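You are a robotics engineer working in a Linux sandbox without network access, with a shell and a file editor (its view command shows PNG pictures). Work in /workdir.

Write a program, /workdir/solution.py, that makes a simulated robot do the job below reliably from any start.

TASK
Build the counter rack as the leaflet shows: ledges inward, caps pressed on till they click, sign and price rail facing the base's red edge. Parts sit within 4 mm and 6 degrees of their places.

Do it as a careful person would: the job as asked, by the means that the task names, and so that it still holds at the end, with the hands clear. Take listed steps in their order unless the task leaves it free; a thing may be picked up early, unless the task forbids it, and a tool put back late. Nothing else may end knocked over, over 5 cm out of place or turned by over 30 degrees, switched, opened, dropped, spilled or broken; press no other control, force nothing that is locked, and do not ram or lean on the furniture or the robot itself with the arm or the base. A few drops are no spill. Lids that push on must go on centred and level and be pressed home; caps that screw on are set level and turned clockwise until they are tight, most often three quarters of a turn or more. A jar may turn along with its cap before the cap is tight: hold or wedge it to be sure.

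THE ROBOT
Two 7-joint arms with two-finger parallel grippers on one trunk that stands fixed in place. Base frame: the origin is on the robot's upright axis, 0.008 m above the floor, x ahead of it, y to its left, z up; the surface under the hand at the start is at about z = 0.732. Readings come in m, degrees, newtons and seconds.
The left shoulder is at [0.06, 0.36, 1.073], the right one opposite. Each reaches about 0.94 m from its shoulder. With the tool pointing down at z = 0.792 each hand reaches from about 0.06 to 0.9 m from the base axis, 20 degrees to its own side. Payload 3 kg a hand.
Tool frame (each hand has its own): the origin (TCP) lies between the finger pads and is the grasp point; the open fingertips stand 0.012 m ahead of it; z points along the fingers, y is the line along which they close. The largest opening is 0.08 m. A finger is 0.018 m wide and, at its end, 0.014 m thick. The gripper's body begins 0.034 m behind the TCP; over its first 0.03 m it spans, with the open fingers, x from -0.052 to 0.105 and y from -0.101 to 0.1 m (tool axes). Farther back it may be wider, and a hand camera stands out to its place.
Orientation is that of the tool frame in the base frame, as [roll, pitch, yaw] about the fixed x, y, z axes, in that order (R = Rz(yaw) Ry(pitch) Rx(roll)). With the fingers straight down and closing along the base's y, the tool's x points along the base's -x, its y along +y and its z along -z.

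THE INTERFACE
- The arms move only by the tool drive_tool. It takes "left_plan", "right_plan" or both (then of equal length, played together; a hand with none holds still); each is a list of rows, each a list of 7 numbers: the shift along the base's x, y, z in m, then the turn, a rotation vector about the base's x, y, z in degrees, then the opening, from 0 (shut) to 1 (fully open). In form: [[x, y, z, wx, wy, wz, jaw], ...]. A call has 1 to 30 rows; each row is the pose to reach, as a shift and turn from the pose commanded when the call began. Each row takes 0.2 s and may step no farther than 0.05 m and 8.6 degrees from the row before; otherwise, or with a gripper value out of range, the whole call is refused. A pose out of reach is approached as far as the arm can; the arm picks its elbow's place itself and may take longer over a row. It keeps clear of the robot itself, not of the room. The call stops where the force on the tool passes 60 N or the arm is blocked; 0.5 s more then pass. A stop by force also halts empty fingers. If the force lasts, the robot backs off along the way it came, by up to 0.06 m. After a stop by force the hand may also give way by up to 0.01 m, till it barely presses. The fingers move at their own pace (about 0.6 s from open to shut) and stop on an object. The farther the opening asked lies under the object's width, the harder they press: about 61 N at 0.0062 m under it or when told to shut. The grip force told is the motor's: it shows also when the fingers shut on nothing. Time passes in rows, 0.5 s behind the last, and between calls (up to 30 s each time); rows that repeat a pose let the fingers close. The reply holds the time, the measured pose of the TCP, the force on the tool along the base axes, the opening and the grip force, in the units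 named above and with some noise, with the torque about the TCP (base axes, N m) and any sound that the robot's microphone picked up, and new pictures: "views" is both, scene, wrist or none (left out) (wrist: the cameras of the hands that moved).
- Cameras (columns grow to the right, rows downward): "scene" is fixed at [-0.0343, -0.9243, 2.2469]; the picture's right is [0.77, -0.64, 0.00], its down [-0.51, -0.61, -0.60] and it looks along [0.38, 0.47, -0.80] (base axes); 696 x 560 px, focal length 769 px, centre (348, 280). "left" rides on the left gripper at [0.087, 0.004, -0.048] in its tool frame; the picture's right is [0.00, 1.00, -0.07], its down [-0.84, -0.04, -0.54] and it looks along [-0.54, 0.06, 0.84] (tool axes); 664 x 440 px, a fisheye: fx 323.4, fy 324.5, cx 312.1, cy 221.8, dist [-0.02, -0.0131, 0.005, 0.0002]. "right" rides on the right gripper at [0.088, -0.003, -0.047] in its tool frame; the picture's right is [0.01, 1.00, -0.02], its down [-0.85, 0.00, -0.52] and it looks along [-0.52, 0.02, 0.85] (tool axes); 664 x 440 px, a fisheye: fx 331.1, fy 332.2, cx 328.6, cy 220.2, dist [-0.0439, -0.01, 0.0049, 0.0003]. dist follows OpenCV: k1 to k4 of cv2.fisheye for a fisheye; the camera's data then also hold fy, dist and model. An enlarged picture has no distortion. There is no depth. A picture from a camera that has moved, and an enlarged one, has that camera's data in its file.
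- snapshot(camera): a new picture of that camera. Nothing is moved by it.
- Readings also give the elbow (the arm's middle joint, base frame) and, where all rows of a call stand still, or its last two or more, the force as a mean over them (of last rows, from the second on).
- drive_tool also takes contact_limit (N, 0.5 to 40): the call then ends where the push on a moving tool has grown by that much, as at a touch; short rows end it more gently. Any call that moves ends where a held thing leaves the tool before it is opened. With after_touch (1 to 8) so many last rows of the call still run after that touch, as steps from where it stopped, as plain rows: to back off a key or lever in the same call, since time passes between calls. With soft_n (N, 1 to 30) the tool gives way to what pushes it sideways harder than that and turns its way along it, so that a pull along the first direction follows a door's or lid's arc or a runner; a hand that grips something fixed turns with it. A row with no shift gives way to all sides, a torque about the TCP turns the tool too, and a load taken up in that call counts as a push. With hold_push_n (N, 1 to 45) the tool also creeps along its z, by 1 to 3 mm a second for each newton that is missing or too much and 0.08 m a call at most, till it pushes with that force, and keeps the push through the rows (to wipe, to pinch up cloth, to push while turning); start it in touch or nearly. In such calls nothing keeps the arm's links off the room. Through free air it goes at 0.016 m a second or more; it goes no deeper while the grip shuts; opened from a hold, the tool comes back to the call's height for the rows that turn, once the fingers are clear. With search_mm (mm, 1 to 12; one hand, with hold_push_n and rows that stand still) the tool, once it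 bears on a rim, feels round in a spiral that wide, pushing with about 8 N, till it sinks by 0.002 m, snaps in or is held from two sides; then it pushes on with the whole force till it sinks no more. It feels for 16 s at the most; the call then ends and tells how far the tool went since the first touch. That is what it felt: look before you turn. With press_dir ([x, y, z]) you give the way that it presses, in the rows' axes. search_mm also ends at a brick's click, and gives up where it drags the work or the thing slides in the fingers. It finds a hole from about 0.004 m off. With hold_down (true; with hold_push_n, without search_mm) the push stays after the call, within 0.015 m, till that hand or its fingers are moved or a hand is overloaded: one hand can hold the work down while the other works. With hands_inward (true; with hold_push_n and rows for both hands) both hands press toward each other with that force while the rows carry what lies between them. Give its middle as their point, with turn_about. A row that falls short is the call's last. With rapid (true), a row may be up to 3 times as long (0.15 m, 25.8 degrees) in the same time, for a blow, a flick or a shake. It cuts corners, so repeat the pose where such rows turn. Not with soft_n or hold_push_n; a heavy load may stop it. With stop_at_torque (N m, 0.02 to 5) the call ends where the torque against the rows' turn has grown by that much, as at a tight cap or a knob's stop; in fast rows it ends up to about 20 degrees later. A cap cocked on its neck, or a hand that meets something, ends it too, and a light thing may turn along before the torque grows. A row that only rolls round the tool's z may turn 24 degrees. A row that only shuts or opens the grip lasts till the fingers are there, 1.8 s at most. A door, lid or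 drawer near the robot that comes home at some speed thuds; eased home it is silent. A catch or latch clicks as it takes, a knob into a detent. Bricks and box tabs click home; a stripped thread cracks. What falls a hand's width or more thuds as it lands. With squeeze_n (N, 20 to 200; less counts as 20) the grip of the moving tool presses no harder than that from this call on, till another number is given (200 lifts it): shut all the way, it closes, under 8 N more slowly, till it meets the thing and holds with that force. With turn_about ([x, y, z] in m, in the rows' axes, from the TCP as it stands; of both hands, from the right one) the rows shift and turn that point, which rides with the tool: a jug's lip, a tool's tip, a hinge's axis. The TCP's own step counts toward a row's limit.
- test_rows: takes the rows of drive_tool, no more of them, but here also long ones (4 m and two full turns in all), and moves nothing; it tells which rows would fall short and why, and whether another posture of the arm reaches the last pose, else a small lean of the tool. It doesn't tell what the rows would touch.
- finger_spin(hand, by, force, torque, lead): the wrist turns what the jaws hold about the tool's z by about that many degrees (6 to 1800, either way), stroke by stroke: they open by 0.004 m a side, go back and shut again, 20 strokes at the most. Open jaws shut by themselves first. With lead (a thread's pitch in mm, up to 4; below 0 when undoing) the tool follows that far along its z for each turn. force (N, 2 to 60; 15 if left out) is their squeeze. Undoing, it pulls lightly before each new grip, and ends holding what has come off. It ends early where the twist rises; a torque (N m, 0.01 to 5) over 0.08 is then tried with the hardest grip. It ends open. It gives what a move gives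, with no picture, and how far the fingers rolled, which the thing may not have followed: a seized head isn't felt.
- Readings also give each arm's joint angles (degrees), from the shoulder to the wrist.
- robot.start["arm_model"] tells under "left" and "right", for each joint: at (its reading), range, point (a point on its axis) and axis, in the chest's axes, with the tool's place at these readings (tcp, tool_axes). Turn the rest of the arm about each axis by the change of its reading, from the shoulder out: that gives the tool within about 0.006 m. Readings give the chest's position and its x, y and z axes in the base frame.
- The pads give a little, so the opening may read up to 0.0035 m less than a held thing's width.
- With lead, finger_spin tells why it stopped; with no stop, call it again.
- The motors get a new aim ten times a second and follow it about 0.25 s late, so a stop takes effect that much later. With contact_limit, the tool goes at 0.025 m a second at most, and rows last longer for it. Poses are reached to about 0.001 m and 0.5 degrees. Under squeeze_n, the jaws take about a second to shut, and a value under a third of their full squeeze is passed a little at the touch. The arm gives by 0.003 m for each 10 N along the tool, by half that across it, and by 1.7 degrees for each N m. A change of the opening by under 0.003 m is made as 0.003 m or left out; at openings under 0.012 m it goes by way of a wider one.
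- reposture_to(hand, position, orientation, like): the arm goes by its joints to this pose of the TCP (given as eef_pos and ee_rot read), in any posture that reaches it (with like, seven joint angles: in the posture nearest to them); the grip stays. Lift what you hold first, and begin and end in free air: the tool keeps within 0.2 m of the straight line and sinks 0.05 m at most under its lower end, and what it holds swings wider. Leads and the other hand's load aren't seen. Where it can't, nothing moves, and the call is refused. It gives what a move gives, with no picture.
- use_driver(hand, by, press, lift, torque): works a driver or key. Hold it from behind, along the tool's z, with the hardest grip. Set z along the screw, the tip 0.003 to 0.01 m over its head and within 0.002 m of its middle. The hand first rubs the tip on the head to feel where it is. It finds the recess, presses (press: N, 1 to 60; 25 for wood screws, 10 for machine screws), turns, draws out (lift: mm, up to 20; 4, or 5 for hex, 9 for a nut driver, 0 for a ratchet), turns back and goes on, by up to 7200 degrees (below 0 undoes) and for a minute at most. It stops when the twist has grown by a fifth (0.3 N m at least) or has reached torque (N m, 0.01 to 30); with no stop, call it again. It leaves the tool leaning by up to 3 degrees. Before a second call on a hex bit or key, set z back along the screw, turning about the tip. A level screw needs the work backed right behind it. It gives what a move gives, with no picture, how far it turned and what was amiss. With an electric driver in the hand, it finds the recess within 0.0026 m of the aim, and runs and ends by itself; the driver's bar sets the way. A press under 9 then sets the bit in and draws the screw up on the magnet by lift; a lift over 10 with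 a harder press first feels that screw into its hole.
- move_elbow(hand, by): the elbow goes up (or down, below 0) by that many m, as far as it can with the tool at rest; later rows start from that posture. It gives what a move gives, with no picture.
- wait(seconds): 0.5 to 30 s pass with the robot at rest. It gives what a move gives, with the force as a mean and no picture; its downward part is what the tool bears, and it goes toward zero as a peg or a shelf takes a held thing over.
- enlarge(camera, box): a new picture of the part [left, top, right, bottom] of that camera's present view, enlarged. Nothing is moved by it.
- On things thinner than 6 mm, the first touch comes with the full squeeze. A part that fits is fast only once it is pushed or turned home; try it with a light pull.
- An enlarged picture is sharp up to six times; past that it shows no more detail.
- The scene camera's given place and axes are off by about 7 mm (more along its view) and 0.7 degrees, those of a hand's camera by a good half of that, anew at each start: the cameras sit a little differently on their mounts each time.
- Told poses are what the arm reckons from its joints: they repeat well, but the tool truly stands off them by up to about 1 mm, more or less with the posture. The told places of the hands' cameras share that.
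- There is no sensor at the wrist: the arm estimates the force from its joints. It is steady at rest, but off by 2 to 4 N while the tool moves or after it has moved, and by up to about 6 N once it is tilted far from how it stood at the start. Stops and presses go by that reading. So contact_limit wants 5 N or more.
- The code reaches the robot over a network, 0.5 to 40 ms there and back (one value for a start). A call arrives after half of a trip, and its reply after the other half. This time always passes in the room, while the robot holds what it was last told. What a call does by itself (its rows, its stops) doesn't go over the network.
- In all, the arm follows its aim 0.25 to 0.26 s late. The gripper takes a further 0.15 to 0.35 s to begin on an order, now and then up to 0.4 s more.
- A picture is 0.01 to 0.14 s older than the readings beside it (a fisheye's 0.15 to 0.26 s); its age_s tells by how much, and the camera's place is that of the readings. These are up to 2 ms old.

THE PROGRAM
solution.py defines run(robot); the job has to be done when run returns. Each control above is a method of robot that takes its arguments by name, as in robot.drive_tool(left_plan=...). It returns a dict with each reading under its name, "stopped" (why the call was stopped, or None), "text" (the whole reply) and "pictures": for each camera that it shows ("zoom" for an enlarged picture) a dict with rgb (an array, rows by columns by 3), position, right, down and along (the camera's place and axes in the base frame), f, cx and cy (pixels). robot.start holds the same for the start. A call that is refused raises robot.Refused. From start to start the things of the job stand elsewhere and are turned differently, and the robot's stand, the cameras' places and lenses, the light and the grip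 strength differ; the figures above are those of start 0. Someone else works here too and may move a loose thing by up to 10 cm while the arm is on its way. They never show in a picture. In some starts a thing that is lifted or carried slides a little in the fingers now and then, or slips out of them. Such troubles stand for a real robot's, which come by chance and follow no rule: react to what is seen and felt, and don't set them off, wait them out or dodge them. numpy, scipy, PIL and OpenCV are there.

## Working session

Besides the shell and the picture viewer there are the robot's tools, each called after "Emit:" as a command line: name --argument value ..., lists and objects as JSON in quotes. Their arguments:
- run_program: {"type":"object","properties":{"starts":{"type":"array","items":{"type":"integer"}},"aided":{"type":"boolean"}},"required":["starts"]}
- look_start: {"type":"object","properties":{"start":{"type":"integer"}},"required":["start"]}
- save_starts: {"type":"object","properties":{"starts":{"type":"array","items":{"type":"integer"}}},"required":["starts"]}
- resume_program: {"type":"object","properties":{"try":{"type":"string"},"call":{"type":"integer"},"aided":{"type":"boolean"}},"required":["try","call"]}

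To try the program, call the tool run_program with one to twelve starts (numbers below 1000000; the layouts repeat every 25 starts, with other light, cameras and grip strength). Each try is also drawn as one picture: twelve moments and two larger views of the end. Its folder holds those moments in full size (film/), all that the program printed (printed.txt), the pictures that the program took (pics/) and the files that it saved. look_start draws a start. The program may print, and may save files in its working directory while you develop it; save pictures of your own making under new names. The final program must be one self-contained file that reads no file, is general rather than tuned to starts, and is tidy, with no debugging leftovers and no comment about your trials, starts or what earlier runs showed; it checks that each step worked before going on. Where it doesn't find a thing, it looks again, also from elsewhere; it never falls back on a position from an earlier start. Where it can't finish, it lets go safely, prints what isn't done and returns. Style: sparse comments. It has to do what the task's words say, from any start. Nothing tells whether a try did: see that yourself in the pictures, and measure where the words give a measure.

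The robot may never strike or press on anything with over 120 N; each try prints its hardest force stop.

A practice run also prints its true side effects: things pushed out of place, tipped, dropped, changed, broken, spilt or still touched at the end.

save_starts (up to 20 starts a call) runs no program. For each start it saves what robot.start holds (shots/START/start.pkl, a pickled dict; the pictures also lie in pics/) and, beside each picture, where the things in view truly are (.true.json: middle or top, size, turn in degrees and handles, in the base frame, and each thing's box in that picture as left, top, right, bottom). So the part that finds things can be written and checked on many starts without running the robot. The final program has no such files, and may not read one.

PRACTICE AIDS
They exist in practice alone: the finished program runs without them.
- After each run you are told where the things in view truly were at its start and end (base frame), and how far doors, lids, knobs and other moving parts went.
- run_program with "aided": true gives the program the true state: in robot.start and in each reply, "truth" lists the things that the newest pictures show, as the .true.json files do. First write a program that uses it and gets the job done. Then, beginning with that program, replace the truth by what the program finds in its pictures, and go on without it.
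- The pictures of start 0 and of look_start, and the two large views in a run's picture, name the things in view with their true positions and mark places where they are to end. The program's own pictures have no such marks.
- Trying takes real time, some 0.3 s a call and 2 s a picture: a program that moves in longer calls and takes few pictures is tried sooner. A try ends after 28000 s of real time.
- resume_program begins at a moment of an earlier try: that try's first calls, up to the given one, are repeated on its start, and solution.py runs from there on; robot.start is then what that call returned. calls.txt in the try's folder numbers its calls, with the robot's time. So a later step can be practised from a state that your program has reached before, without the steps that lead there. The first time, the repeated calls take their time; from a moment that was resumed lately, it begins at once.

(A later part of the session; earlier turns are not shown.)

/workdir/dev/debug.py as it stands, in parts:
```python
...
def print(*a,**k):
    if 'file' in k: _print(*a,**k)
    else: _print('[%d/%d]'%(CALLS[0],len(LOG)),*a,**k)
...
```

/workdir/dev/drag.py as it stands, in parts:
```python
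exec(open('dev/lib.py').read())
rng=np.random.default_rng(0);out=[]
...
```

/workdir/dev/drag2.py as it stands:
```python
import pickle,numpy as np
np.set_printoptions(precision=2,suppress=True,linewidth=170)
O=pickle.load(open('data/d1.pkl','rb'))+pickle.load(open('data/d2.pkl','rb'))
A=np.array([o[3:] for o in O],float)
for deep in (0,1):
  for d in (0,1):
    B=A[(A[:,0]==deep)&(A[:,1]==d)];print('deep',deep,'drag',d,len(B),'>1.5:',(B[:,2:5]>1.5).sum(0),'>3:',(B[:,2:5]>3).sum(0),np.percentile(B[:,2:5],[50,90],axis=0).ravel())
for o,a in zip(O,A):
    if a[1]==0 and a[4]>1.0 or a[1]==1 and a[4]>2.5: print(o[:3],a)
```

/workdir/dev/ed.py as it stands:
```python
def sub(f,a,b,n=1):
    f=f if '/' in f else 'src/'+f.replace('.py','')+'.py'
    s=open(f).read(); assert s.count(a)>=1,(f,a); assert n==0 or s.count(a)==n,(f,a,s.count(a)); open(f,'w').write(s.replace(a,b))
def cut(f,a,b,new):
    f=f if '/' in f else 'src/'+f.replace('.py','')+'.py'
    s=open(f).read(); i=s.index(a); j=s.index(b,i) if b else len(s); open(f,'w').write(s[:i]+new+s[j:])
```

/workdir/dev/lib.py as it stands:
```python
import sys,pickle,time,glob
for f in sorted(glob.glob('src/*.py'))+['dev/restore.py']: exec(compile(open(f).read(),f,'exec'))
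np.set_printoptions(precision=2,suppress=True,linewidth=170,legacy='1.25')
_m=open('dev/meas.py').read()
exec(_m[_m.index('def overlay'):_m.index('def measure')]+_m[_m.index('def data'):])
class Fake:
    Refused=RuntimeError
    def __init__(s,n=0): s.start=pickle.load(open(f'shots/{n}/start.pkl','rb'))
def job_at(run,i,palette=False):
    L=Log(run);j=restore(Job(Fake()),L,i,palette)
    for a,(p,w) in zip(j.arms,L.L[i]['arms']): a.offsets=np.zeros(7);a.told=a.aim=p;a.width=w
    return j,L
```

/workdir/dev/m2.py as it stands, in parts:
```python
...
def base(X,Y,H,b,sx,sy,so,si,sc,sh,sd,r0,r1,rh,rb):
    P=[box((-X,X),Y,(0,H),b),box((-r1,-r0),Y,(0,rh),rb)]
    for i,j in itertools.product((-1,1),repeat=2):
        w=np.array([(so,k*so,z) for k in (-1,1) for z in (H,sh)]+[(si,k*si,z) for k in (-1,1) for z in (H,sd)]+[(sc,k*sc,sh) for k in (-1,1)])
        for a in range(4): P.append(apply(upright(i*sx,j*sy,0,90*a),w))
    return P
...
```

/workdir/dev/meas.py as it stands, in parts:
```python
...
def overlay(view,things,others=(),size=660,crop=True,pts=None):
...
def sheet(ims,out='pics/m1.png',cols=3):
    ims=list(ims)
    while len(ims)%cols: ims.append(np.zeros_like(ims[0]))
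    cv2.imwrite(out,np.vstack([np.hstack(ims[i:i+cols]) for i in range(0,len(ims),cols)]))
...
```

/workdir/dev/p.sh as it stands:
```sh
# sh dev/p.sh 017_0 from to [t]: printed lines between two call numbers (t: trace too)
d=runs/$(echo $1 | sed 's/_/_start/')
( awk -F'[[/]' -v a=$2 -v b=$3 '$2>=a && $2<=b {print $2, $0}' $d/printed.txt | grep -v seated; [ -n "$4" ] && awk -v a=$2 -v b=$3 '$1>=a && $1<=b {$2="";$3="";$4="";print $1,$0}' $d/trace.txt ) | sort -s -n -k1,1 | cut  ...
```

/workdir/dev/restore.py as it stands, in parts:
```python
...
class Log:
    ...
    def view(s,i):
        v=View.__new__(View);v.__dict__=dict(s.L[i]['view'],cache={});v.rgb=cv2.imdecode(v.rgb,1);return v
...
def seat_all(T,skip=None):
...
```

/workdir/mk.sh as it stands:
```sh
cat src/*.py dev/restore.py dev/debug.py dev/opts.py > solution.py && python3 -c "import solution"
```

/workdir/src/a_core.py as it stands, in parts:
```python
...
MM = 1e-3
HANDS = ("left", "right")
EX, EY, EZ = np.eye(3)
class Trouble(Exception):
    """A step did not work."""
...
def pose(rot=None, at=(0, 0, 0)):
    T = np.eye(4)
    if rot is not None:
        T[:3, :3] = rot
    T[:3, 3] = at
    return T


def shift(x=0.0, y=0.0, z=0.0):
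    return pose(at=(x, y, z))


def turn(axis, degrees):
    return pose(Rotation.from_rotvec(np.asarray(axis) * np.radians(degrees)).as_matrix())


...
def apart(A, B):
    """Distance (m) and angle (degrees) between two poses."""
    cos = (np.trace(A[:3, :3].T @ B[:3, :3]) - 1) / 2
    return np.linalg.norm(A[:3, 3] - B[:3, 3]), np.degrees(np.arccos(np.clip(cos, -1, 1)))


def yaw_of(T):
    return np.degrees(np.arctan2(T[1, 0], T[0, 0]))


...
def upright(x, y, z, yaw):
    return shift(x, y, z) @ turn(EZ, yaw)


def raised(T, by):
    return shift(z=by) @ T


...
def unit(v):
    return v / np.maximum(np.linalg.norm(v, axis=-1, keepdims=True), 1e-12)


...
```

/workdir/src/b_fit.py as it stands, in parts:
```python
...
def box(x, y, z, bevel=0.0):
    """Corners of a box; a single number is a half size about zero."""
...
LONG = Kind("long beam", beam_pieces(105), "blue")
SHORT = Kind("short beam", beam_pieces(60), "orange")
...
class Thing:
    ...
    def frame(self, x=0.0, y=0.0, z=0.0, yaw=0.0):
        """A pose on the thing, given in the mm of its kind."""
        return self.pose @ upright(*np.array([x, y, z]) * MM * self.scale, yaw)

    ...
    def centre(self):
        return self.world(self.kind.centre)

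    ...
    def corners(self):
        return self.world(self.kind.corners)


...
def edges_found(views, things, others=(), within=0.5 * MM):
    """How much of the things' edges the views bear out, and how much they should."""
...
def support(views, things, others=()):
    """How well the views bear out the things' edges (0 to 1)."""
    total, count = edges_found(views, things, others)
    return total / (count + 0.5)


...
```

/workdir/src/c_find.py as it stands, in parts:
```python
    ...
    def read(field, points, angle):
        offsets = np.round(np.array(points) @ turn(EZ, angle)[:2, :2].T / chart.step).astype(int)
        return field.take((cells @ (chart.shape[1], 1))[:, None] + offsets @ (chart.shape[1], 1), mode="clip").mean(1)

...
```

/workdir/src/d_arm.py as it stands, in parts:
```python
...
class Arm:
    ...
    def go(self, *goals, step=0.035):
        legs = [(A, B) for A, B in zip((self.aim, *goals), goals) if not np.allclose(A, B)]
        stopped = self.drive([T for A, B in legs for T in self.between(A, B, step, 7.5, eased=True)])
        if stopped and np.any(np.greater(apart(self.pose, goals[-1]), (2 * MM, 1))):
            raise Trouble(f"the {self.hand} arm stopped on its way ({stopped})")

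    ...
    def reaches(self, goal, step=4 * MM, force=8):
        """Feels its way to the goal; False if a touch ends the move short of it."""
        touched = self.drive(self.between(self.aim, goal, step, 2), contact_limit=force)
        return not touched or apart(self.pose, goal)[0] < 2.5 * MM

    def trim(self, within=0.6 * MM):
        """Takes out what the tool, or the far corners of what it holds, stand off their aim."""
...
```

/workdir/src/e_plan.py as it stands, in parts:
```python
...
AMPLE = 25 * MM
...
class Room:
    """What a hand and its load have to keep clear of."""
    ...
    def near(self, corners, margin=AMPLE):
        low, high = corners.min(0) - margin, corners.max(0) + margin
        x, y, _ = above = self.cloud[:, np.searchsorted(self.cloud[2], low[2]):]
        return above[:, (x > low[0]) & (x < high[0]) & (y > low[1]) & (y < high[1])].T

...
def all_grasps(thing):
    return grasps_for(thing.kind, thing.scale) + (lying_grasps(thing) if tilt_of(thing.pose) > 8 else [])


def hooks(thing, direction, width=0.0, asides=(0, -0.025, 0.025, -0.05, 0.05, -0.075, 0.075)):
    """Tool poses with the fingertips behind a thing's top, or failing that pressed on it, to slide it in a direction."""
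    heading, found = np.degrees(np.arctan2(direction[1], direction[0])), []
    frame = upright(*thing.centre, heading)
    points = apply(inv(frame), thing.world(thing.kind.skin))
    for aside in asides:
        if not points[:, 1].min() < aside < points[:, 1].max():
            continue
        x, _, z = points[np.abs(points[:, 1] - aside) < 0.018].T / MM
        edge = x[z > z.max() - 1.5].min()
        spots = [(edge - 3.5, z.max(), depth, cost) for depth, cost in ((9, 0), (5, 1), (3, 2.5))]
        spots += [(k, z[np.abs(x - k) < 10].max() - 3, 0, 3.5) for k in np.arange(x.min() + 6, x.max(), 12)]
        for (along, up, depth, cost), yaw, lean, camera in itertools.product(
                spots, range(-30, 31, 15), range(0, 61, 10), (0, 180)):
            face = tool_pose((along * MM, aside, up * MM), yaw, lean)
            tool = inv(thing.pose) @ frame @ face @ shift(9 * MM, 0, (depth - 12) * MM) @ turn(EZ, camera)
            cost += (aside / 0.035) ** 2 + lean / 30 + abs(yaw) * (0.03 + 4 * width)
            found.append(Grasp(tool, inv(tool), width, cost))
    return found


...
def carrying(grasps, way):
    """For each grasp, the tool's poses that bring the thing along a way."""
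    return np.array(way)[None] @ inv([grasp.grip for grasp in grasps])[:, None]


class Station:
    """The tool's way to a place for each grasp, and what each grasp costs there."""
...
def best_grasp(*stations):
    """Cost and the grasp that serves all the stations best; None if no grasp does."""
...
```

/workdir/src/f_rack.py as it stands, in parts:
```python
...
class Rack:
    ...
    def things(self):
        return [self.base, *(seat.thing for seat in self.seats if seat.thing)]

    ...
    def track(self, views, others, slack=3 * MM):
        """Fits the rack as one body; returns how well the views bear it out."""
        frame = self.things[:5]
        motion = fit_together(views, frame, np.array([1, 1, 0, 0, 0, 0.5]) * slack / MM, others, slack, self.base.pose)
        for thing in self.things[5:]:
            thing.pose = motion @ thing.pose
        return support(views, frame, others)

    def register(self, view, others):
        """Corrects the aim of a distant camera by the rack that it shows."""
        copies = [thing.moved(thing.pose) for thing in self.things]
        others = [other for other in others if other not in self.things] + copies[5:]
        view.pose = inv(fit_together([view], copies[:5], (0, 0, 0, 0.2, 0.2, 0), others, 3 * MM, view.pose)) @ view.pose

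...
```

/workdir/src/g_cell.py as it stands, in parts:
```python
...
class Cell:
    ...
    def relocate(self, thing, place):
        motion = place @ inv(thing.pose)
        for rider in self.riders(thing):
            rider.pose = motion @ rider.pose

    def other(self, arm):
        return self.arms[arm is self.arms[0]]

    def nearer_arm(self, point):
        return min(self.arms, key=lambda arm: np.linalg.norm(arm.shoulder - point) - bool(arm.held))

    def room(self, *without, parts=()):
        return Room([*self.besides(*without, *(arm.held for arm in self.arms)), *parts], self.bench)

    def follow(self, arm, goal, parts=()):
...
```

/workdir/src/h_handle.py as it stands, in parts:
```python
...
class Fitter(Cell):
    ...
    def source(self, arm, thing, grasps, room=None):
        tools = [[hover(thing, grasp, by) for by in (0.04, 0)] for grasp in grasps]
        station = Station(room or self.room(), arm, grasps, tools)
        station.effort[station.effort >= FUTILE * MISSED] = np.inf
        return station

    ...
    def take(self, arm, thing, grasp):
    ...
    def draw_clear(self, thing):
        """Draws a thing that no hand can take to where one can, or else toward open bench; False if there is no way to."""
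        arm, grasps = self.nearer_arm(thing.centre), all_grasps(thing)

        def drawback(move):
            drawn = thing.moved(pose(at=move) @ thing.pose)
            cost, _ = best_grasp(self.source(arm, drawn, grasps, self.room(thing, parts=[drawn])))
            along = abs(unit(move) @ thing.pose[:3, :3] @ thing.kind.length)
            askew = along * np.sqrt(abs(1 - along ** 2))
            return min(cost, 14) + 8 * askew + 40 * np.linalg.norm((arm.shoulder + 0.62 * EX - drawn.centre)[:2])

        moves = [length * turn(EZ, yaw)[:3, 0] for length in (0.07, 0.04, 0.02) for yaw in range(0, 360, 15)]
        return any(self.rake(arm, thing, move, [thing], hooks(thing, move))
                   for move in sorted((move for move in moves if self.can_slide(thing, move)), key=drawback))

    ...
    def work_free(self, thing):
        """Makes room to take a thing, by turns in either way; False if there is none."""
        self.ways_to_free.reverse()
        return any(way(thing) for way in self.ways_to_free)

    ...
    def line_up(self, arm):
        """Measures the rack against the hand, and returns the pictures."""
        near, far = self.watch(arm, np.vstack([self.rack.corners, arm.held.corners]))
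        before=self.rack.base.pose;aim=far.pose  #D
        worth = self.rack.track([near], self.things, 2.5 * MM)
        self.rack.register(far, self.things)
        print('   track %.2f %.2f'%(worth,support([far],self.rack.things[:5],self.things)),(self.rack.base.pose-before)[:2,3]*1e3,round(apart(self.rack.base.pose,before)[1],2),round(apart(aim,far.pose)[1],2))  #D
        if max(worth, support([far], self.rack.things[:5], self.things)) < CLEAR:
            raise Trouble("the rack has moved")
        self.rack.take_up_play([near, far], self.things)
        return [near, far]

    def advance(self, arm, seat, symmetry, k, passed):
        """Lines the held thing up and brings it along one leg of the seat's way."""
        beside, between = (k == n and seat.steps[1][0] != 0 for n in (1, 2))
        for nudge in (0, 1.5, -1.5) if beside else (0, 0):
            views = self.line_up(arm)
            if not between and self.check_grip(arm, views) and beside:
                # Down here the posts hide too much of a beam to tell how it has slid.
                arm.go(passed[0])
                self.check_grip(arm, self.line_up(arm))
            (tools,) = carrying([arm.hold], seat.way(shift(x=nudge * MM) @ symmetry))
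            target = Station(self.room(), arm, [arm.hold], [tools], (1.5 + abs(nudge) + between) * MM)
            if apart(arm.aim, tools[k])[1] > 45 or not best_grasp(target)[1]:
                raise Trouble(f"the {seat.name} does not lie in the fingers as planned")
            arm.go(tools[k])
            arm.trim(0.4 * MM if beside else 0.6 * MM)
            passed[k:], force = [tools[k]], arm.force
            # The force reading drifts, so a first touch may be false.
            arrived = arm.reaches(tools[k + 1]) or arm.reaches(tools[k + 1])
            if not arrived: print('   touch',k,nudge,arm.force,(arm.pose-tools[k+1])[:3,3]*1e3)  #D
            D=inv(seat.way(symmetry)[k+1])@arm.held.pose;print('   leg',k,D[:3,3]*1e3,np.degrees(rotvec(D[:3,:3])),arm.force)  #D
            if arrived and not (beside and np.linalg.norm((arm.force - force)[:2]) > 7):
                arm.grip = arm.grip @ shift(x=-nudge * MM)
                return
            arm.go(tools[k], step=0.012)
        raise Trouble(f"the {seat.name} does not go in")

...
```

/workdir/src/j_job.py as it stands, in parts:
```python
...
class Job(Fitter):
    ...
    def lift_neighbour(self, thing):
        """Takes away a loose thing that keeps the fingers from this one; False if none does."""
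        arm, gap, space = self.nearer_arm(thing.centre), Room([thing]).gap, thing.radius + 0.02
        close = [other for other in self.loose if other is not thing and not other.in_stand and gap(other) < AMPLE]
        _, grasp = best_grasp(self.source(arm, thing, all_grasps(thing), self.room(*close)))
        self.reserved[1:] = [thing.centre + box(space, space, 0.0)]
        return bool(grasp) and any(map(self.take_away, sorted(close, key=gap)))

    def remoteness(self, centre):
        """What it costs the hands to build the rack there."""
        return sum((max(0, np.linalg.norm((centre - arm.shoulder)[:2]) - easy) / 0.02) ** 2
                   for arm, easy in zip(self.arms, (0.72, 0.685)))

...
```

```bash
cd /workdir && cat >> dev/drag2.py <<'E'
print()
for name,sc in (('near',lambda s:s[:,0]),('near+f0',lambda s:s[:,0]+.3*s[:,1]),('near+f',lambda s:s[:,0]+s[:,2])):
    e=np.where(sc(A[:,9:13])>sc(A[:,5:9]),A[:,4],A[:,2]);print(name,[(int((e[A[:,1]==d]>1).sum()),int((e[A[:,1]==d]>2.5).sum())) for d in (0,1)])
E
python3 dev/drag2.py | tail -3
cat > dev/t1.py <<'E'
exec(open('dev/lib.py').read())
ims=[]
for run,i in (('059_356',176),('059_356',178),('062_366',204)):
    L=Log(run);e=L.L[i];T=L.things(i);held=T[e['held']];near,far=L.view(i),L.view(i+1)
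    j=Job(Fake())
    for a,(p,w) in zip(j.arms,e['arms']): a.offsets=np.zeros(7);a.told=a.aim=p;a.width=w
    a=j.arms[HANDS.index(near.hand)];near.blockers,far.blockers=j.other(a).parts,a.parts
    R=seat_all(T,held);B=R.base.pose;F=far.pose
    def st(n):
        f0=support([far],R.things[:5],T);R.register(far,T);f=support([far],R.things[:5],T);far.pose=F
        print(run,i,n,(R.base.pose-B)[:2,3]*1e3,round(yaw_of(R.base.pose)-yaw_of(B),2),np.array([support([near],R.things[:5],T),f0,f]),np.array(edges_found([near],R.things[:5],T)))
    st('prior');R.track([near],T,2.5*MM);st('near');ims.append(overlay(near,R.things[:5],T,500,False));R.track([far],T,8*MM);st('far');R.track([near],T,2.5*MM);st('near')
sheet(ims)
E
python3 dev/t1.py
```

```text
near [(0, 0), (7, 5)]
near+f0 [(1, 0), (7, 5)]
near+f [(0, 0), (7, 5)]
059_356 176 prior [0. 0.] 0.0 [0.68 0.55 0.8 ] [17.85 25.67]
059_356 176 near [-0.21 -0.16] 0.32 [0.81 0.46 0.65] [21.32 25.67]
059_356 176 far [-0.06  0.99] 0.04 [0.38 0.8  0.81] [ 9.88 25.52]
059_356 176 near [-0.83  0.09] 0.01 [0.81 0.39 0.78] [21.08 25.6 ]
059_356 178 prior [0. 0.] 0.0 [0.73 0.44 0.8 ] [14.07 18.67]
059_356 178 near [ 0.28 -0.44] 0.58 [0.8  0.38 0.55] [17.77 21.85]
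059_356 178 far [0.19 1.06] -0.1 [0.36 0.84 0.84] [ 6.77 18.35]
059_356 178 near [-0.07 -0.26] 0.37 [0.84 0.4  0.61] [16.25 18.95]
062_366 204 prior [0. 0.] 0.0 [0.31 0.6  0.67] [ 7.96 25.07]
062_366 204 near [-2.94 -0.95] -1.14 [0.46 0.39 0.54] [12.   25.55]
062_366 204 far [2.43 1.82] 0.56 [0.45 0.72 0.74] [12.05 26.47]
062_366 204 near [2.7  0.29] 0.41 [0.71 0.44 0.74] [17.45 24.1 ]
```

View /workdir/pics/m1.png

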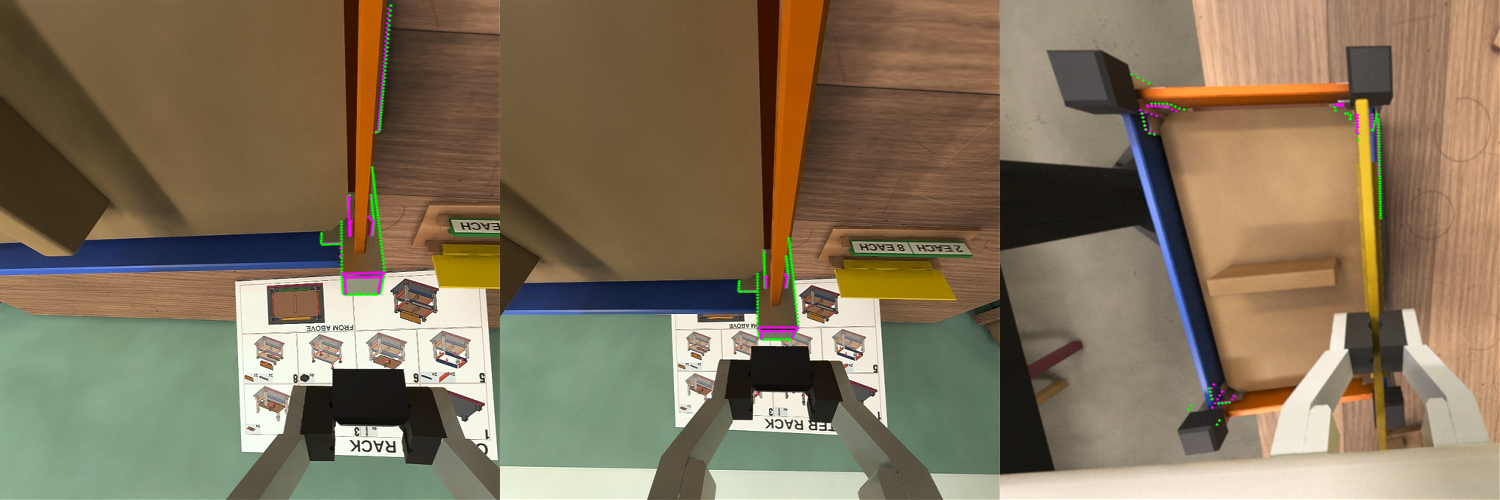

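```bash
cd /workdir && python3 - <<'E'
exec(open('dev/ed.py').read())
sub('h_handle','''        worth = self.rack.track([near], self.things, 2.5 * MM)
        self.rack.register(far, self.things)
        print('   track''','''        stayed = self.rack.track([near], self.things, 2.5 * MM) - 0.02, self.rack.base.pose
        # A brush against a post can drag the light rack farther than the near view can follow.
        self.rack.track([far], self.things, 8 * MM)
        worth, place = max(stayed, (self.rack.track([near], self.things, 2.5 * MM), self.rack.base.pose), key=first)
        self.relocate(self.rack.base, place)
        self.rack.register(far, self.things)
        print('   track''')
sub('h_handle','''            arm.go(tools[k])
            arm.trim(0.4''','''            if between and apart(arm.aim, tools[k])[0] > 7 * MM:
                raise Trouble(f"the {seat.name} drags the rack along")
            arm.go(tools[k])
            arm.trim(0.4''')
sub('h_handle','''            # The force reading drifts, so a first touch may be false.
            arrived = arm.reaches(tools[k + 1]) or arm.reaches(tools[k + 1])''','''            # The force reading drifts, so on a longer leg a first touch may be false.
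            arrived = arm.reaches(tools[k + 1]) or not between and arm.reaches(tools[k + 1])''')
E
cat > dev/t2.py <<'E'
exec(open('dev/lib.py').read())
L=Log('062_357');i=next(i for i,e in enumerate(L.L) if i>24 and e['held'] is None and len(seat_all(L.things(i)).things)==12)
for side,flip,gap in ((1,1,4),(1,-1,4),(1,1,0.5),(1,-1,.5),(-1,1,2),(-1,-1,2)):
    j,L=job_at('062_357',i);b=j.rack.base
    t=next(t for t in j.loose if t.kind is SHORT)
    P=b.frame(-7,side*(140+gap+12),0,(180 if side*flip>0 else 0))@shift(0,.012*j.scale,.0025)@turn(EX,90);t.pose=P
    print('case',side,flip,gap,t.centre,t.corners[:,2].min()-j.bench.level)
    def rake(arm,thing,move,riders,grasps):
        way=[raised(thing.pose,.05),thing.pose,pose(at=move+3.5*MM*unit(move))@thing.pose]
        c,hook=best_grasp(Station(j.room(thing),arm,grasps,carrying(grasps,way[:2])),Station(j.room(*riders),arm,grasps,carrying(grasps,way[1:])))
        if hook: print('  rake',thing.kind.name,move*1e3,round(c,1),round(hook.cost,1))
        return bool(hook)
    j.rake=rake;j.take=lambda a,th,g:print('  take',th.kind.name,a.hand)
    for step in range(2):
        t0=time.time();print(' grasp',[round(best_grasp(j.source(a,t,all_grasps(t)))[0],1) for a in j.arms],'lift',j.lift_neighbour(t),'free',j.work_free(t),round(time.time()-t0))
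        for o in [o for o in j.loose if o is not t and Room([t]).gap(o)<AMPLE]: j.stock.remove(o);print('  removed',o.kind.name)
E
export OMP_NUM_THREADS=1; python3 dev/t2.py
```

```text
Traceback (most recent call last):
  File "/workdir/dev/t2.py", line 5, in <module>
    t=next(t for t in j.loose if t.kind is SHORT)
StopIteration
```

```bash
cd /workdir && sed -i 's/things)==12/things)==11/' dev/t2.py; export OMP_NUM_THREADS=1; python3 dev/t2.py
```

```text
Still running in the background as job /tmp/bash_jobs.1000/32814795cfbb (pid 9679).
```

```bash
cd /workdir && cat /tmp/bash_jobs.1000/32814795cfbb/stdout; kill -- -$(cat /tmp/bash_jobs.1000/32814795cfbb/pid); export OMP_NUM_THREADS=1; timeout 400 python3 -u dev/t2.py
```

```text
case 1 1 4 [0.63 0.12 0.75] 8.625723643118643e-05
  rake short beam [35.   60.62  0.  ] 5.9 5.9
 grasp [inf, inf] lift False free True 223
  removed board
  rake short beam [ 0. 70.  0.] 5.2 3.0
 grasp [inf, inf] lift False free True 83
case 1 -1 4 [0.63 0.13 0.75] 8.625723643118643e-05
```

```bash
cd /workdir && python3 - <<'E'
exec(open('dev/ed.py').read())
cut('j_job','''        """Takes away a loose thing that keeps the fingers''','''    def remoteness''','''        """Takes away a loose thing that lies close by this one; False if there is none that a hand can take."""
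        gap, space = Room([thing]).gap, thing.radius + 0.02
        close = [other for other in self.loose if other is not thing and not other.in_stand and gap(other) < AMPLE]
        self.reserved[1:] = [thing.centre + box(space, space, 0.0)]
        return any(map(self.take_away, sorted(close, key=gap)))

''')
E
sed -n '/def lift_neighbour/,/def plan_site/p' src/j_job.py; awk 'NR>1 && $2-p>15 {printf "%s@%s ", $1,$2} {p=$2}' runs/060_start357/calls.txt; echo; cat > dev/t1.py <<'E'
exec(open('dev/lib.py').read())
L=Log('062_357');I=[i for i,e in enumerate(L.L) if i>24 and e['held'] is None and len(seat_all(L.things(i)).things)==11]
print(I);j,L=job_at('062_357',I[0]);print([s.name for s in j.rack.seats if s.thing]);print([(t.kind.name,t.centre) for t in j.loose])
E
python3 dev/t1.py
```

```text
    def lift_neighbour(self, thing):
        """Takes away a loose thing that lies close by this one; False if there is none that a hand can take."""
        gap, space = Room([thing]).gap, thing.radius + 0.02
        close = [other for other in self.loose if other is not thing and not other.in_stand and gap(other) < AMPLE]
        self.reserved[1:] = [thing.centre + box(space, space, 0.0)]
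        return any(map(self.take_away, sorted(close, key=gap)))

    def remoteness(self, centre):
        """What it costs the hands to build the rack there."""
        return sum((max(0, np.linalg.norm((centre - arm.shoulder)[:2]) - easy) / 0.02) ** 2
                   for arm, easy in zip(self.arms, (0.72, 0.685)))

    def plan_site(self):
71@127.0 641@987.4 678@1054.7 726@1160.6 776@1267.5 824@1377.0 871@1486.0 918@1591.6 968@1697.1 1016@1803.1 1066@1914.7 1092@1979.8 1156@2132.1 1206@2241.9 1254@2348.2 1301@2457.7 1350@2563.9 1398@2672.6 
[130, 131, 132, 134, 136]
['post 1', 'post 2', 'post 3', 'post 4', 'lower right beam', 'lower left beam', 'lower rear beam', 'lower front beam', 'lower board', 'upper left beam']
[('long beam', array([ 0.57, -0.28,  0.75])), ('long beam', array([ 0.64, -0.31,  0.75])), ('short beam', array([ 0.84, -0.31,  0.75])), ('board', array([0.68, 0.2 , 0.75])), ('cap', array([ 0.71, -0.22,  0.75])), ('cap', array([ 0.68, -0.45,  0.75])), ('cap', array([ 0.69, -0.35,  0.75])), ('cap', array([ 0.69, -0.3 ,  0.75])), ('price rail', array([0.87, 0.28, 0.77])), ('sign', array([0.92, 0.28, 0.79]))]
```

```bash
cd /workdir && cat > dev/opts.py <<'E'
RESUME=('062_357',130)
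_b=Job.build
def _bb(self):
    t=next(t for t in self.loose if t.kind is SHORT);t.pose=upright(.632,.12,self.bench.level,-175);t.lost=True;t.taken_from=t.pose.copy();self.doubtful=True
    self.relocate(self.rack.base,shift(-.002,-.005)@self.rack.base.pose@turn(EZ,-.8))
    return _b(self)
Job.build=_bb
E
sh mk.sh
```

```text
(no output)
```

Emit:
resume_program --try "060_start357" --call 677

```text
start 357: the program ran to its end; ended at 2682 s after 863 calls; force stops 0; side effects: none; picture: runs/063_start357/film.png
truly, at the start (base frame, m): shelf board middle [0.694, 0.421, 0.761], turned -24.0 degrees; yellow header sign middle [0.916, 0.283, 0.793], turned -83.0 degrees; green price rail middle [0.868, 0.277, 0.774], turned -83.0 degrees; shelf board middle [0.678, 0.199, 0.761], turned 3.0 degrees; counter rack base middle [0.785, -0.031, 0.764], turned -82.0 degrees; long beam middle [0.614, 0.006, 0.755], turned -92.0 degrees; long beam middle [0.568, -0.047, 0.755], turned -91.0 degrees; short beam middle [0.796, -0.203, 0.755], turned 17.0 degrees; short beam middle [0.794, -0.253, 0.755], turned 2.0 degrees; short beam middle [0.782, -0.295, 0.755], turned -1.0 degrees; long beam middle [0.643, -0.311, 0.755], turned -80.0 degrees; long beam middle [0.579, -0.281, 0.755], turned -92.0 degrees; short beam middle [0.821, -0.359, 0.755], turned 2.0 degrees; rack post middle [0.79, -0.413, 0.839], turned 125.0 degrees; rack post middle [0.747, -0.443, 0.839], turned 35.0 degrees; rack post middle [0.832, -0.455, 0.839], turned 30.0 degrees
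truly, at the end (base frame, m): shelf board middle [0.659, -0.03, 0.821], turned -83.0 degrees; yellow header sign middle [0.724, -0.022, 0.932], turned -83.0 degrees; green price rail middle [0.593, -0.039, 0.913], turned -83.0 degrees; shelf board middle [0.659, -0.03, 0.908], turned 97.0 degrees; counter rack base middle [0.658, -0.03, 0.764], turned -83.0 degrees; long beam middle [0.72, -0.023, 0.813], turned 97.0 degrees; long beam middle [0.598, -0.038, 0.813], turned -83.0 degrees; short beam middle [0.645, 0.074, 0.813], turned -173.0 degrees; short beam middle [0.672, -0.135, 0.9], turned 7.0 degrees; short beam middle [0.672, -0.135, 0.813], turned 7.0 degrees; long beam middle [0.72, -0.022, 0.9], turned 97.0 degrees; long beam middle [0.598, -0.038, 0.9], turned -83.0 degrees; short beam middle [0.645, 0.074, 0.9], turned -173.0 degrees; rack post middle [0.708, 0.083, 0.839], turned -173.0 degrees; rack post middle [0.61, -0.143, 0.839], turned 7.0 degrees; rack post middle [0.735, -0.128, 0.839], turned 97.0 degrees
                                                                                                                                                                                                                                                                                                                                                                                                                                                                                                                                                                                                                                                                                                                                                                                                                                                                                                                                                                                                                                                                                                                                                                                                                                                                                                                                                                                                      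                                                                                                                                                                                                                                                                                                                                                                                                                                                                                                                                                                                                                                                                                                                                                                                                                                                                                                                                                                                                                                                                                                                                                                  
real 2175 cpu 1016 mem 267
```

```bash
cd /workdir && : > dev/opts.py; grep -v "seated\|   track\|   leg\|   grip\|confirm\|   rack\|jogged" runs/063_start357/printed.txt | cut -c1-150 | head -60
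```

```text
[17/4]    hunt short beam 0.90 0.00 [0.63 0.12 0.75] 94 low 1.3
[27/7]    hunt short beam 0.84 0.34 [0.63 0.12 0.75] 90 low 0.5
[48/11]    costs [[99]]
[48/11]    costs [[99]]
[48/11] take board left [0.68 0.2  0.75] 0 [ 0.    1.22 28.13] [-0.   -0.17 -0.98]
[60/12]    width 11.6 11.6
[61/12] set down board [0.69 0.28] 0
[70/14]    costs [[99]]
[70/14]    costs [[99]]
[70/14] rake short beam [ 0. 70.  0.] [0.63 0.12 0.76] [-0.   -0.5  -0.87] [ 0.    0.87 -0.5 ] 4.5
[75/15] Setback: a short beam stands otherwise than it seemed
[96/19]    costs [[99]]
[96/19]    costs [[99]]
[96/19] rake short beam [ 0. 70.  0.] [0.61 0.12 0.76] [-0.   -0.34 -0.94] [ 0.    0.94 -0.34] 4.7
[113/21] Setback: a short beam is not where it was
[127/25]    hunt short beam 0.95 0.36 [0.63 0.12 0.75] 89 low 2.0
[138/28]    hunt short beam 0.86 0.48 [0.63 0.12 0.75] 90 low 0.0
[157/32]    costs [[99]]
[157/32]    costs [[99]]
[157/32] rake short beam [ 0. 70.  0.] [0.63 0.12 0.77] [-0.   -0.77 -0.64] [-0.   -0.64  0.77] 5.2
[173/34] Setback: a short beam is not where it was
[189/38]    hunt short beam 0.95 0.40 [0.63 0.12 0.75] 97 low 0.2
[199/41]    hunt short beam 0.85 0.51 [0.63 0.12 0.75] 90 low 0.0
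[222/45]    costs [[99]]
[222/45]    costs [[99]]
[222/45] rake short beam [ 0. 70.  0.] [0.61 0.11 0.77] [-0.   -0.77 -0.64] [-0.   -0.64  0.77] 5.7
[238/47] Setback: a short beam is not where it was
[253/51]    hunt short beam 0.94 0.38 [0.63 0.12 0.75] 98 low 0.1
[263/54]    hunt short beam 0.83 0.47 [0.63 0.12 0.75] 91 low 1.2
[284/58]    costs [[99]]
[284/58]    costs [[99]]
[284/58] rake short beam [ 0. 70.  0.] [0.66 0.13 0.76] [-0.   -0.5  -0.87] [ 0.    0.87 -0.5 ] 5.0
[292/59] Setback: a short beam is not where it was
[306/63]    hunt short beam 0.95 0.23 [0.63 0.12 0.75] 89 low 1.4
[317/66]    hunt short beam 0.89 0.47 [0.63 0.12 0.75] 90 low 0.0
[337/70]    costs [[99]]
[337/70]    costs [[99]]
[337/70] rake short beam [ 0. 70.  0.] [0.63 0.11 0.77] [ 0.13 -0.48 -0.87] [-0.22  0.84 -0.5 ] 5.0
[352/72] Setback: a short beam stands otherwise than it seemed
[371/76]    costs [[99]]
[371/76]    costs [[99]]
[371/76] rake short beam [-20.    34.64   0.  ] [0.65 0.14 0.77] [ 0.09 -0.33 -0.94] [-0.24  0.91 -0.34] 1.1
[386/78]    costs [[99]]
[386/78] take short beam left [0.62 0.2  0.75] 90 [-43.01  20.51   1.35] [ 0.26 -0.97  0.  ]
[395/79]    width 1.8 2.7
[398/80] pass [ 0.64 -0.24  0.94] [ 0.04 -0.49 -0.87] [-0.03  0.88 -0.48] [16.06  0.   20.49]
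[415/82]    width 4.2 4.8 [-2.  -6.1  1.7]
[421/82] mount upper right beam right
[443/88]    costs [[0.7, 0.5], [0.3, 0.3]]
[443/88] take long beam right [ 0.57 -0.28  0.75] 0 [23.17  0.   20.52] [ 0.  0. -1.]
[450/89]    width 4.2 4.8
[451/89] mount upper front beam right
[470/95]    costs [[0.3]]
[470/95] take long beam right [ 0.64 -0.31  0.75] 0 [-23.17   0.    20.52] [ 0.  0. -1.]
[479/96]    width 4.2 4.8
[480/96] mount upper rear beam right
[500/102]    costs [[0.0]]
[500/102] take board left [0.69 0.28 0.75] 0 [ 0.    0.   28.24] [ 0.  0. -1.]
[510/103]    width 11.3 11.6
[511/103] mount upper board left
```

```bash
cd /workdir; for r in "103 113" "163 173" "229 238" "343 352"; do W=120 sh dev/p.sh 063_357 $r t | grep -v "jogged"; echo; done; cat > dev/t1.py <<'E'
exec(open('dev/lib.py').read())
L=Log('063_357');ims=[]
for i in (20,21,26,33,34,59):
    T=L.things(i);t=min((t for t in T if t.kind is SHORT),key=lambda t:t.centre[2])
    ims.append(overlay(L.view(i),[t],T,500,False))
sheet(ims)
E
python3 dev/t1.py
```

```text
103    left [0.6059, 0.1243, 0.8124] [-0.5, 0.0, -0.4] 0.0799
[104/20]    confirm short beam 0.8 [ 1.47 -1.34] 0.87
105    left [0.6059, 0.1243, 0.8124] [-0.5, 0.1, -0.3] 0.0078
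106    left [0.6067, 0.124, 0.8134] [-0.8, -1.6, -1.2] 0.0078
107    left [0.6064, 0.1246, 0.8131] [-1.5, -1.7, -0.7] 0.0078
108    left [0.6066, 0.1248, 0.763] [-0.4, -1.1, -1.3] 0.0078
109    left [0.6068, 0.1843, 0.7631] [-1.2, -0.7, 0.4] 0.0078
110    left [0.6066, 0.1988, 0.7626] [-0.3, -3.4, 0.4] 0.0078
111    left [0.6063, 0.198, 0.8126] [-0.3, -1.2, -1.9] 0.0078
112    left [0.6063, 0.198, 0.8124] [-0.2, -1.1, -1.9] 0.0078
[113/21]    confirm short beam 0.55 [ 1.15 -0.77] 0.21
[113/21] Setback: a short beam is not where it was

163    left [0.6317, 0.1174, 0.8205] [0.3, -1.4, -1.7] 0.0798
164    left [0.6318, 0.117, 0.8208] [-0.8, -1.7, -2.2] 0.0798 left hand out of reach, approached as far as the arm can: 
165    left [0.6317, 0.1173, 0.8206] [-0.9, -1.6, -2.3] 0.0798
[166/33]    confirm short beam 0.79 [0.08 0.01] 0.05
167    left [0.6317, 0.1173, 0.8207] [-0.7, -1.5, -2.4] 0.0073
168    left [0.632, 0.1175, 0.772] [0.4, -0.7, 0.8] 0.0073
169    left [0.6323, 0.177, 0.7706] [0.0, -1.2, -1.5] 0.0073
170    left [0.6326, 0.1907, 0.7704] [-0.7, -1.9, 0.2] 0.0073
171    left [0.6323, 0.1912, 0.8206] [-0.2, -1.8, -1.7] 0.0073
172    left [0.6324, 0.1911, 0.8205] [-0.2, -1.9, -1.6] 0.0073
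[173/34]    confirm short beam 0.43 [-0.55 -0.44] 0.01
[173/34] Setback: a short beam is not where it was

229    left [0.6064, 0.1149, 0.8207] [1.4, 1.1, -1.0] 0.0793
[230/46]    confirm short beam 0.96 [0.1  0.19] 0.0
231    left [0.6064, 0.1149, 0.8207] [1.3, 1.1, -0.8] 0.0085
232    left [0.6072, 0.1149, 0.7729] [1.7, -0.4, 0.8] 0.0085 stopped in row 13 (left hand): the force on the tool change
233    left [0.6063, 0.116, 0.7715] [1.4, -1.6, 1.0] 0.0085
234    left [0.6058, 0.1747, 0.7715] [1.2, -1.8, -2.2] 0.0085
235    left [0.6063, 0.1882, 0.7715] [-0.3, -0.7, -2.2] 0.0085
236    left [0.6059, 0.1887, 0.8214] [0.2, -1.3, -2.9] 0.0085
237    left [0.606, 0.1887, 0.8212] [0.1, -1.2, -3.0] 0.0085
[238/47]    confirm short beam 0.37 [-0.95  0.37] 180.0
[238/47] Setback: a short beam is not where it was

343    left [0.632, 0.1112, 0.821] [0.1, -0.8, -0.5] 0.08 left hand out of reach, approached as far as the arm can: row 
344    left [0.632, 0.1112, 0.821] [0.1, -0.8, -0.6] 0.08
[345/71]    confirm short beam 0.83 [-0.33  0.37] 0.02
346    left [0.632, 0.1112, 0.821] [0.1, -0.7, -0.5] 0.0076
347    left [0.632, 0.111, 0.7738] [0.3, -0.3, 6.7] 0.0078
348    left [0.6312, 0.171, 0.7717] [0.1, -2.1, -2.1] 0.0076
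349    left [0.6316, 0.1847, 0.7707] [-0.4, -2.0, -1.5] 0.0076
350    left [0.6315, 0.1846, 0.8215] [0.6, 0.0, -1.6] 0.0076
351    left [0.6317, 0.1846, 0.8214] [0.7, 0.0, -1.5] 0.0076
[352/72]    confirm short beam 0.83 [  0.87 -21.7 ] 0.1
[352/72] Setback: a short beam stands otherwise than it seemed
```

View /workdir/pics/m1.png

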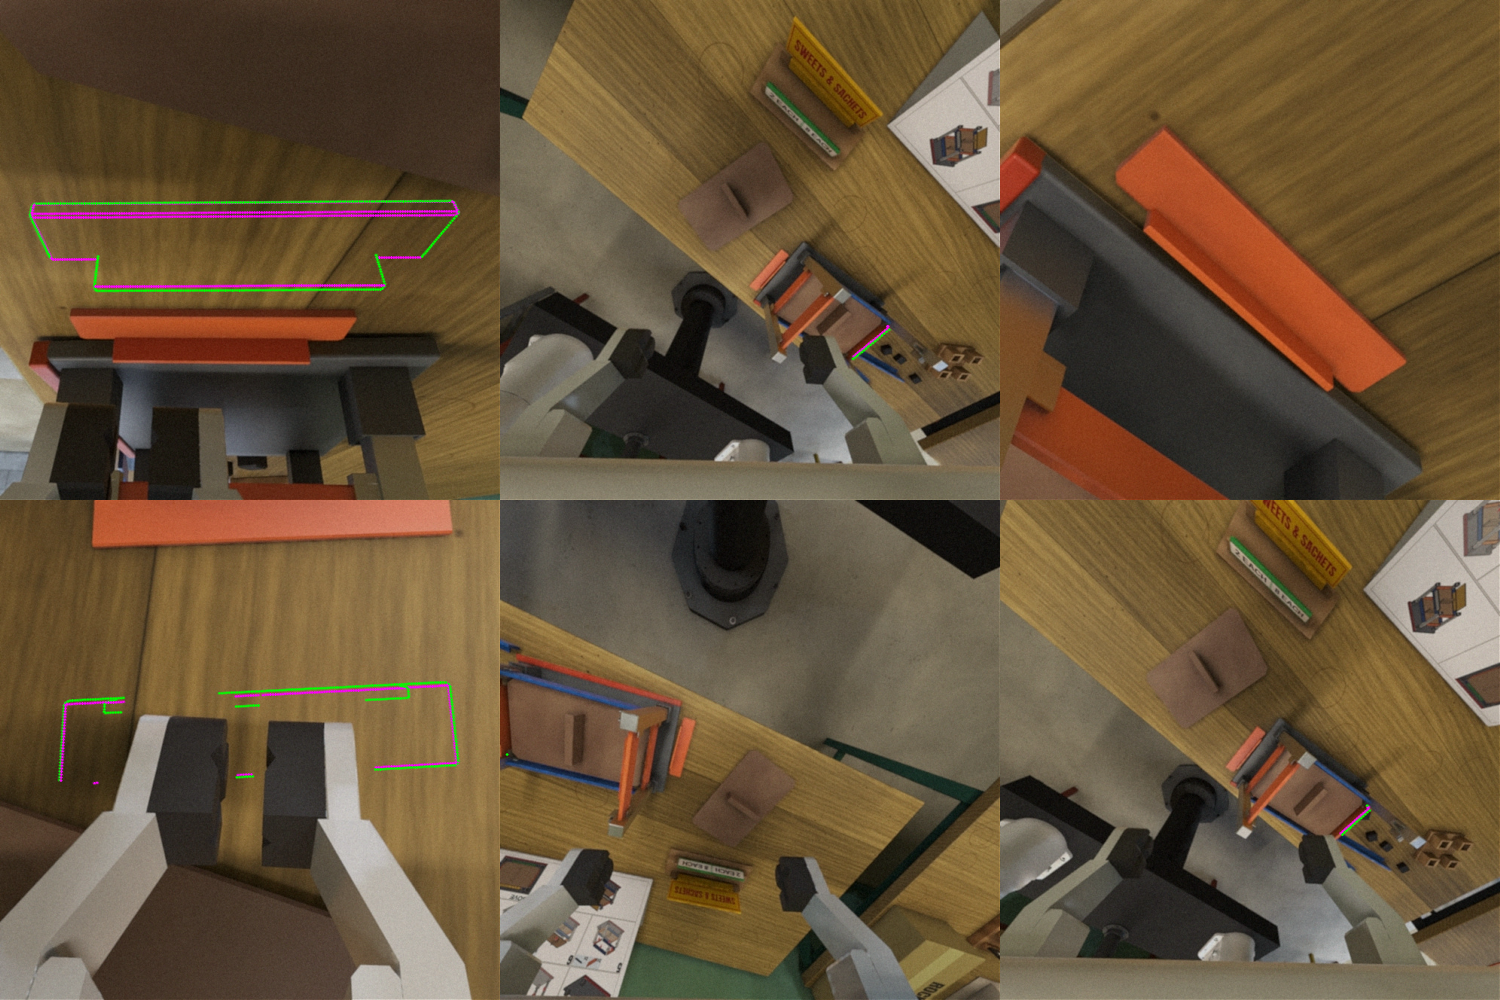

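```bash
cd /workdir && python3 - <<'E'
exec(open('dev/ed.py').read())
sub('e_plan','for k in np.arange(x.min() + 6, x.max(), 12)]','for k in np.arange(edge, x.max(), 14)]')
sub('h_handle','''        arm, grasps = self.nearer_arm(thing.centre), all_grasps(thing)

        def drawback''','''        arm, grasps = self.nearer_arm(thing.centre), all_grasps(thing)[::3]

        def drawback''')
E
cat > dev/opts.py <<'E'
RESUME=('062_357',130)
_b=Job.build
def _bb(self):
    t=next(t for t in self.loose if t.kind is SHORT);t.pose=upright(.632,.12,self.bench.level,-175);t.lost=True;t.taken_from=t.pose.copy();self.doubtful=True
    self.relocate(self.rack.base,shift(-.002,-.005)@self.rack.base.pose@turn(EZ,-.8))
    return _b(self)
Job.build=_bb
_f=Job.fetch
def _ff(self,seats):
    if seats[0].kind is LONG: self.stock[-1].lost,self.stock[-1].vain_searches=True,9
    else: _f(self,seats)
Job.fetch=_ff
E
sh mk.sh
```

```text
(no output)
```

Emit:
resume_program --try "060_start357" --call 677

```text
start 357: the program ran to its end; ended at 2206 s after 510 calls; force stops 0; side effects: none; picture: runs/064_start357/film.png
truly, at the start (base frame, m): shelf board middle [0.694, 0.421, 0.761], turned -24.0 degrees; yellow header sign middle [0.916, 0.283, 0.793], turned -83.0 degrees; green price rail middle [0.868, 0.277, 0.774], turned -83.0 degrees; shelf board middle [0.678, 0.199, 0.761], turned 3.0 degrees; counter rack base middle [0.785, -0.031, 0.764], turned -82.0 degrees; long beam middle [0.614, 0.006, 0.755], turned -92.0 degrees; long beam middle [0.568, -0.047, 0.755], turned -91.0 degrees; short beam middle [0.796, -0.203, 0.755], turned 17.0 degrees; short beam middle [0.794, -0.253, 0.755], turned 2.0 degrees; short beam middle [0.782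, -0.295, 0.755], turned -1.0 degrees; long beam middle [0.643, -0.311, 0.755], turned -80.0 degrees; long beam middle [0.579, -0.281, 0.755], turned -92.0 degrees; short beam middle [0.821, -0.359, 0.755], turned 2.0 degrees; rack post middle [0.79, -0.413, 0.839], turned 125.0 degrees; rack post middle [0.747, -0.443, 0.839], turned 35.0 degrees; rack post middle [0.832, -0.455, 0.839], turned 30.0 degrees
truly, at the end (base frame, m): shelf board middle [0.659, -0.03, 0.821], turned -83.0 degrees; yellow header sign middle [0.916, 0.283, 0.793], turned -83.0 degrees; green price rail middle [0.868, 0.277, 0.774], turned -83.0 degrees; shelf board middle [0.695, 0.278, 0.761], turned -15.0 degrees; counter rack base middle [0.658, -0.03, 0.764], turned -83.0 degrees; long beam middle [0.721, -0.023, 0.813], turned 97.0 degrees; long beam middle [0.597, -0.038, 0.813], turned -83.0 degrees; short beam middle [0.645, 0.075, 0.813], turned -173.0 degrees; short beam middle [0.672, -0.135, 0.9], turned 7.0 degrees; short beam middle [0.672, -0.135, 0.813], turned 7.0 degrees; long beam middle [0.643, -0.311, 0.755], turned -80.0 degrees; long beam middle [0.579, -0.281, 0.755], turned -92.0 degrees; short beam middle [0.646, 0.075, 0.9], turned -173.0 degrees; rack post middle [0.708, 0.083, 0.839], turned -173.0 degrees; rack post middle [0.61, -0.143, 0.839], turned 7.0 degrees; rack post middle [0.735, -0.128, 0.839], turned 97.0 degrees
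                                                                                                                                                                                                                                                                                                                                                                                                                                                                                                                                                                                                                                                                                                                                                                                                                                                                                                                                                                                                                                                                                                                                                                                                                                                                                                                                                                                                                                                                                                                                                                                                                                                                                                                                                                                                                                                                                                                                                                                                                                                                                                                                                                                                                                                                                                                                                                                                                                                                                                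                                                                         
real 1230 cpu 518 mem 269
```

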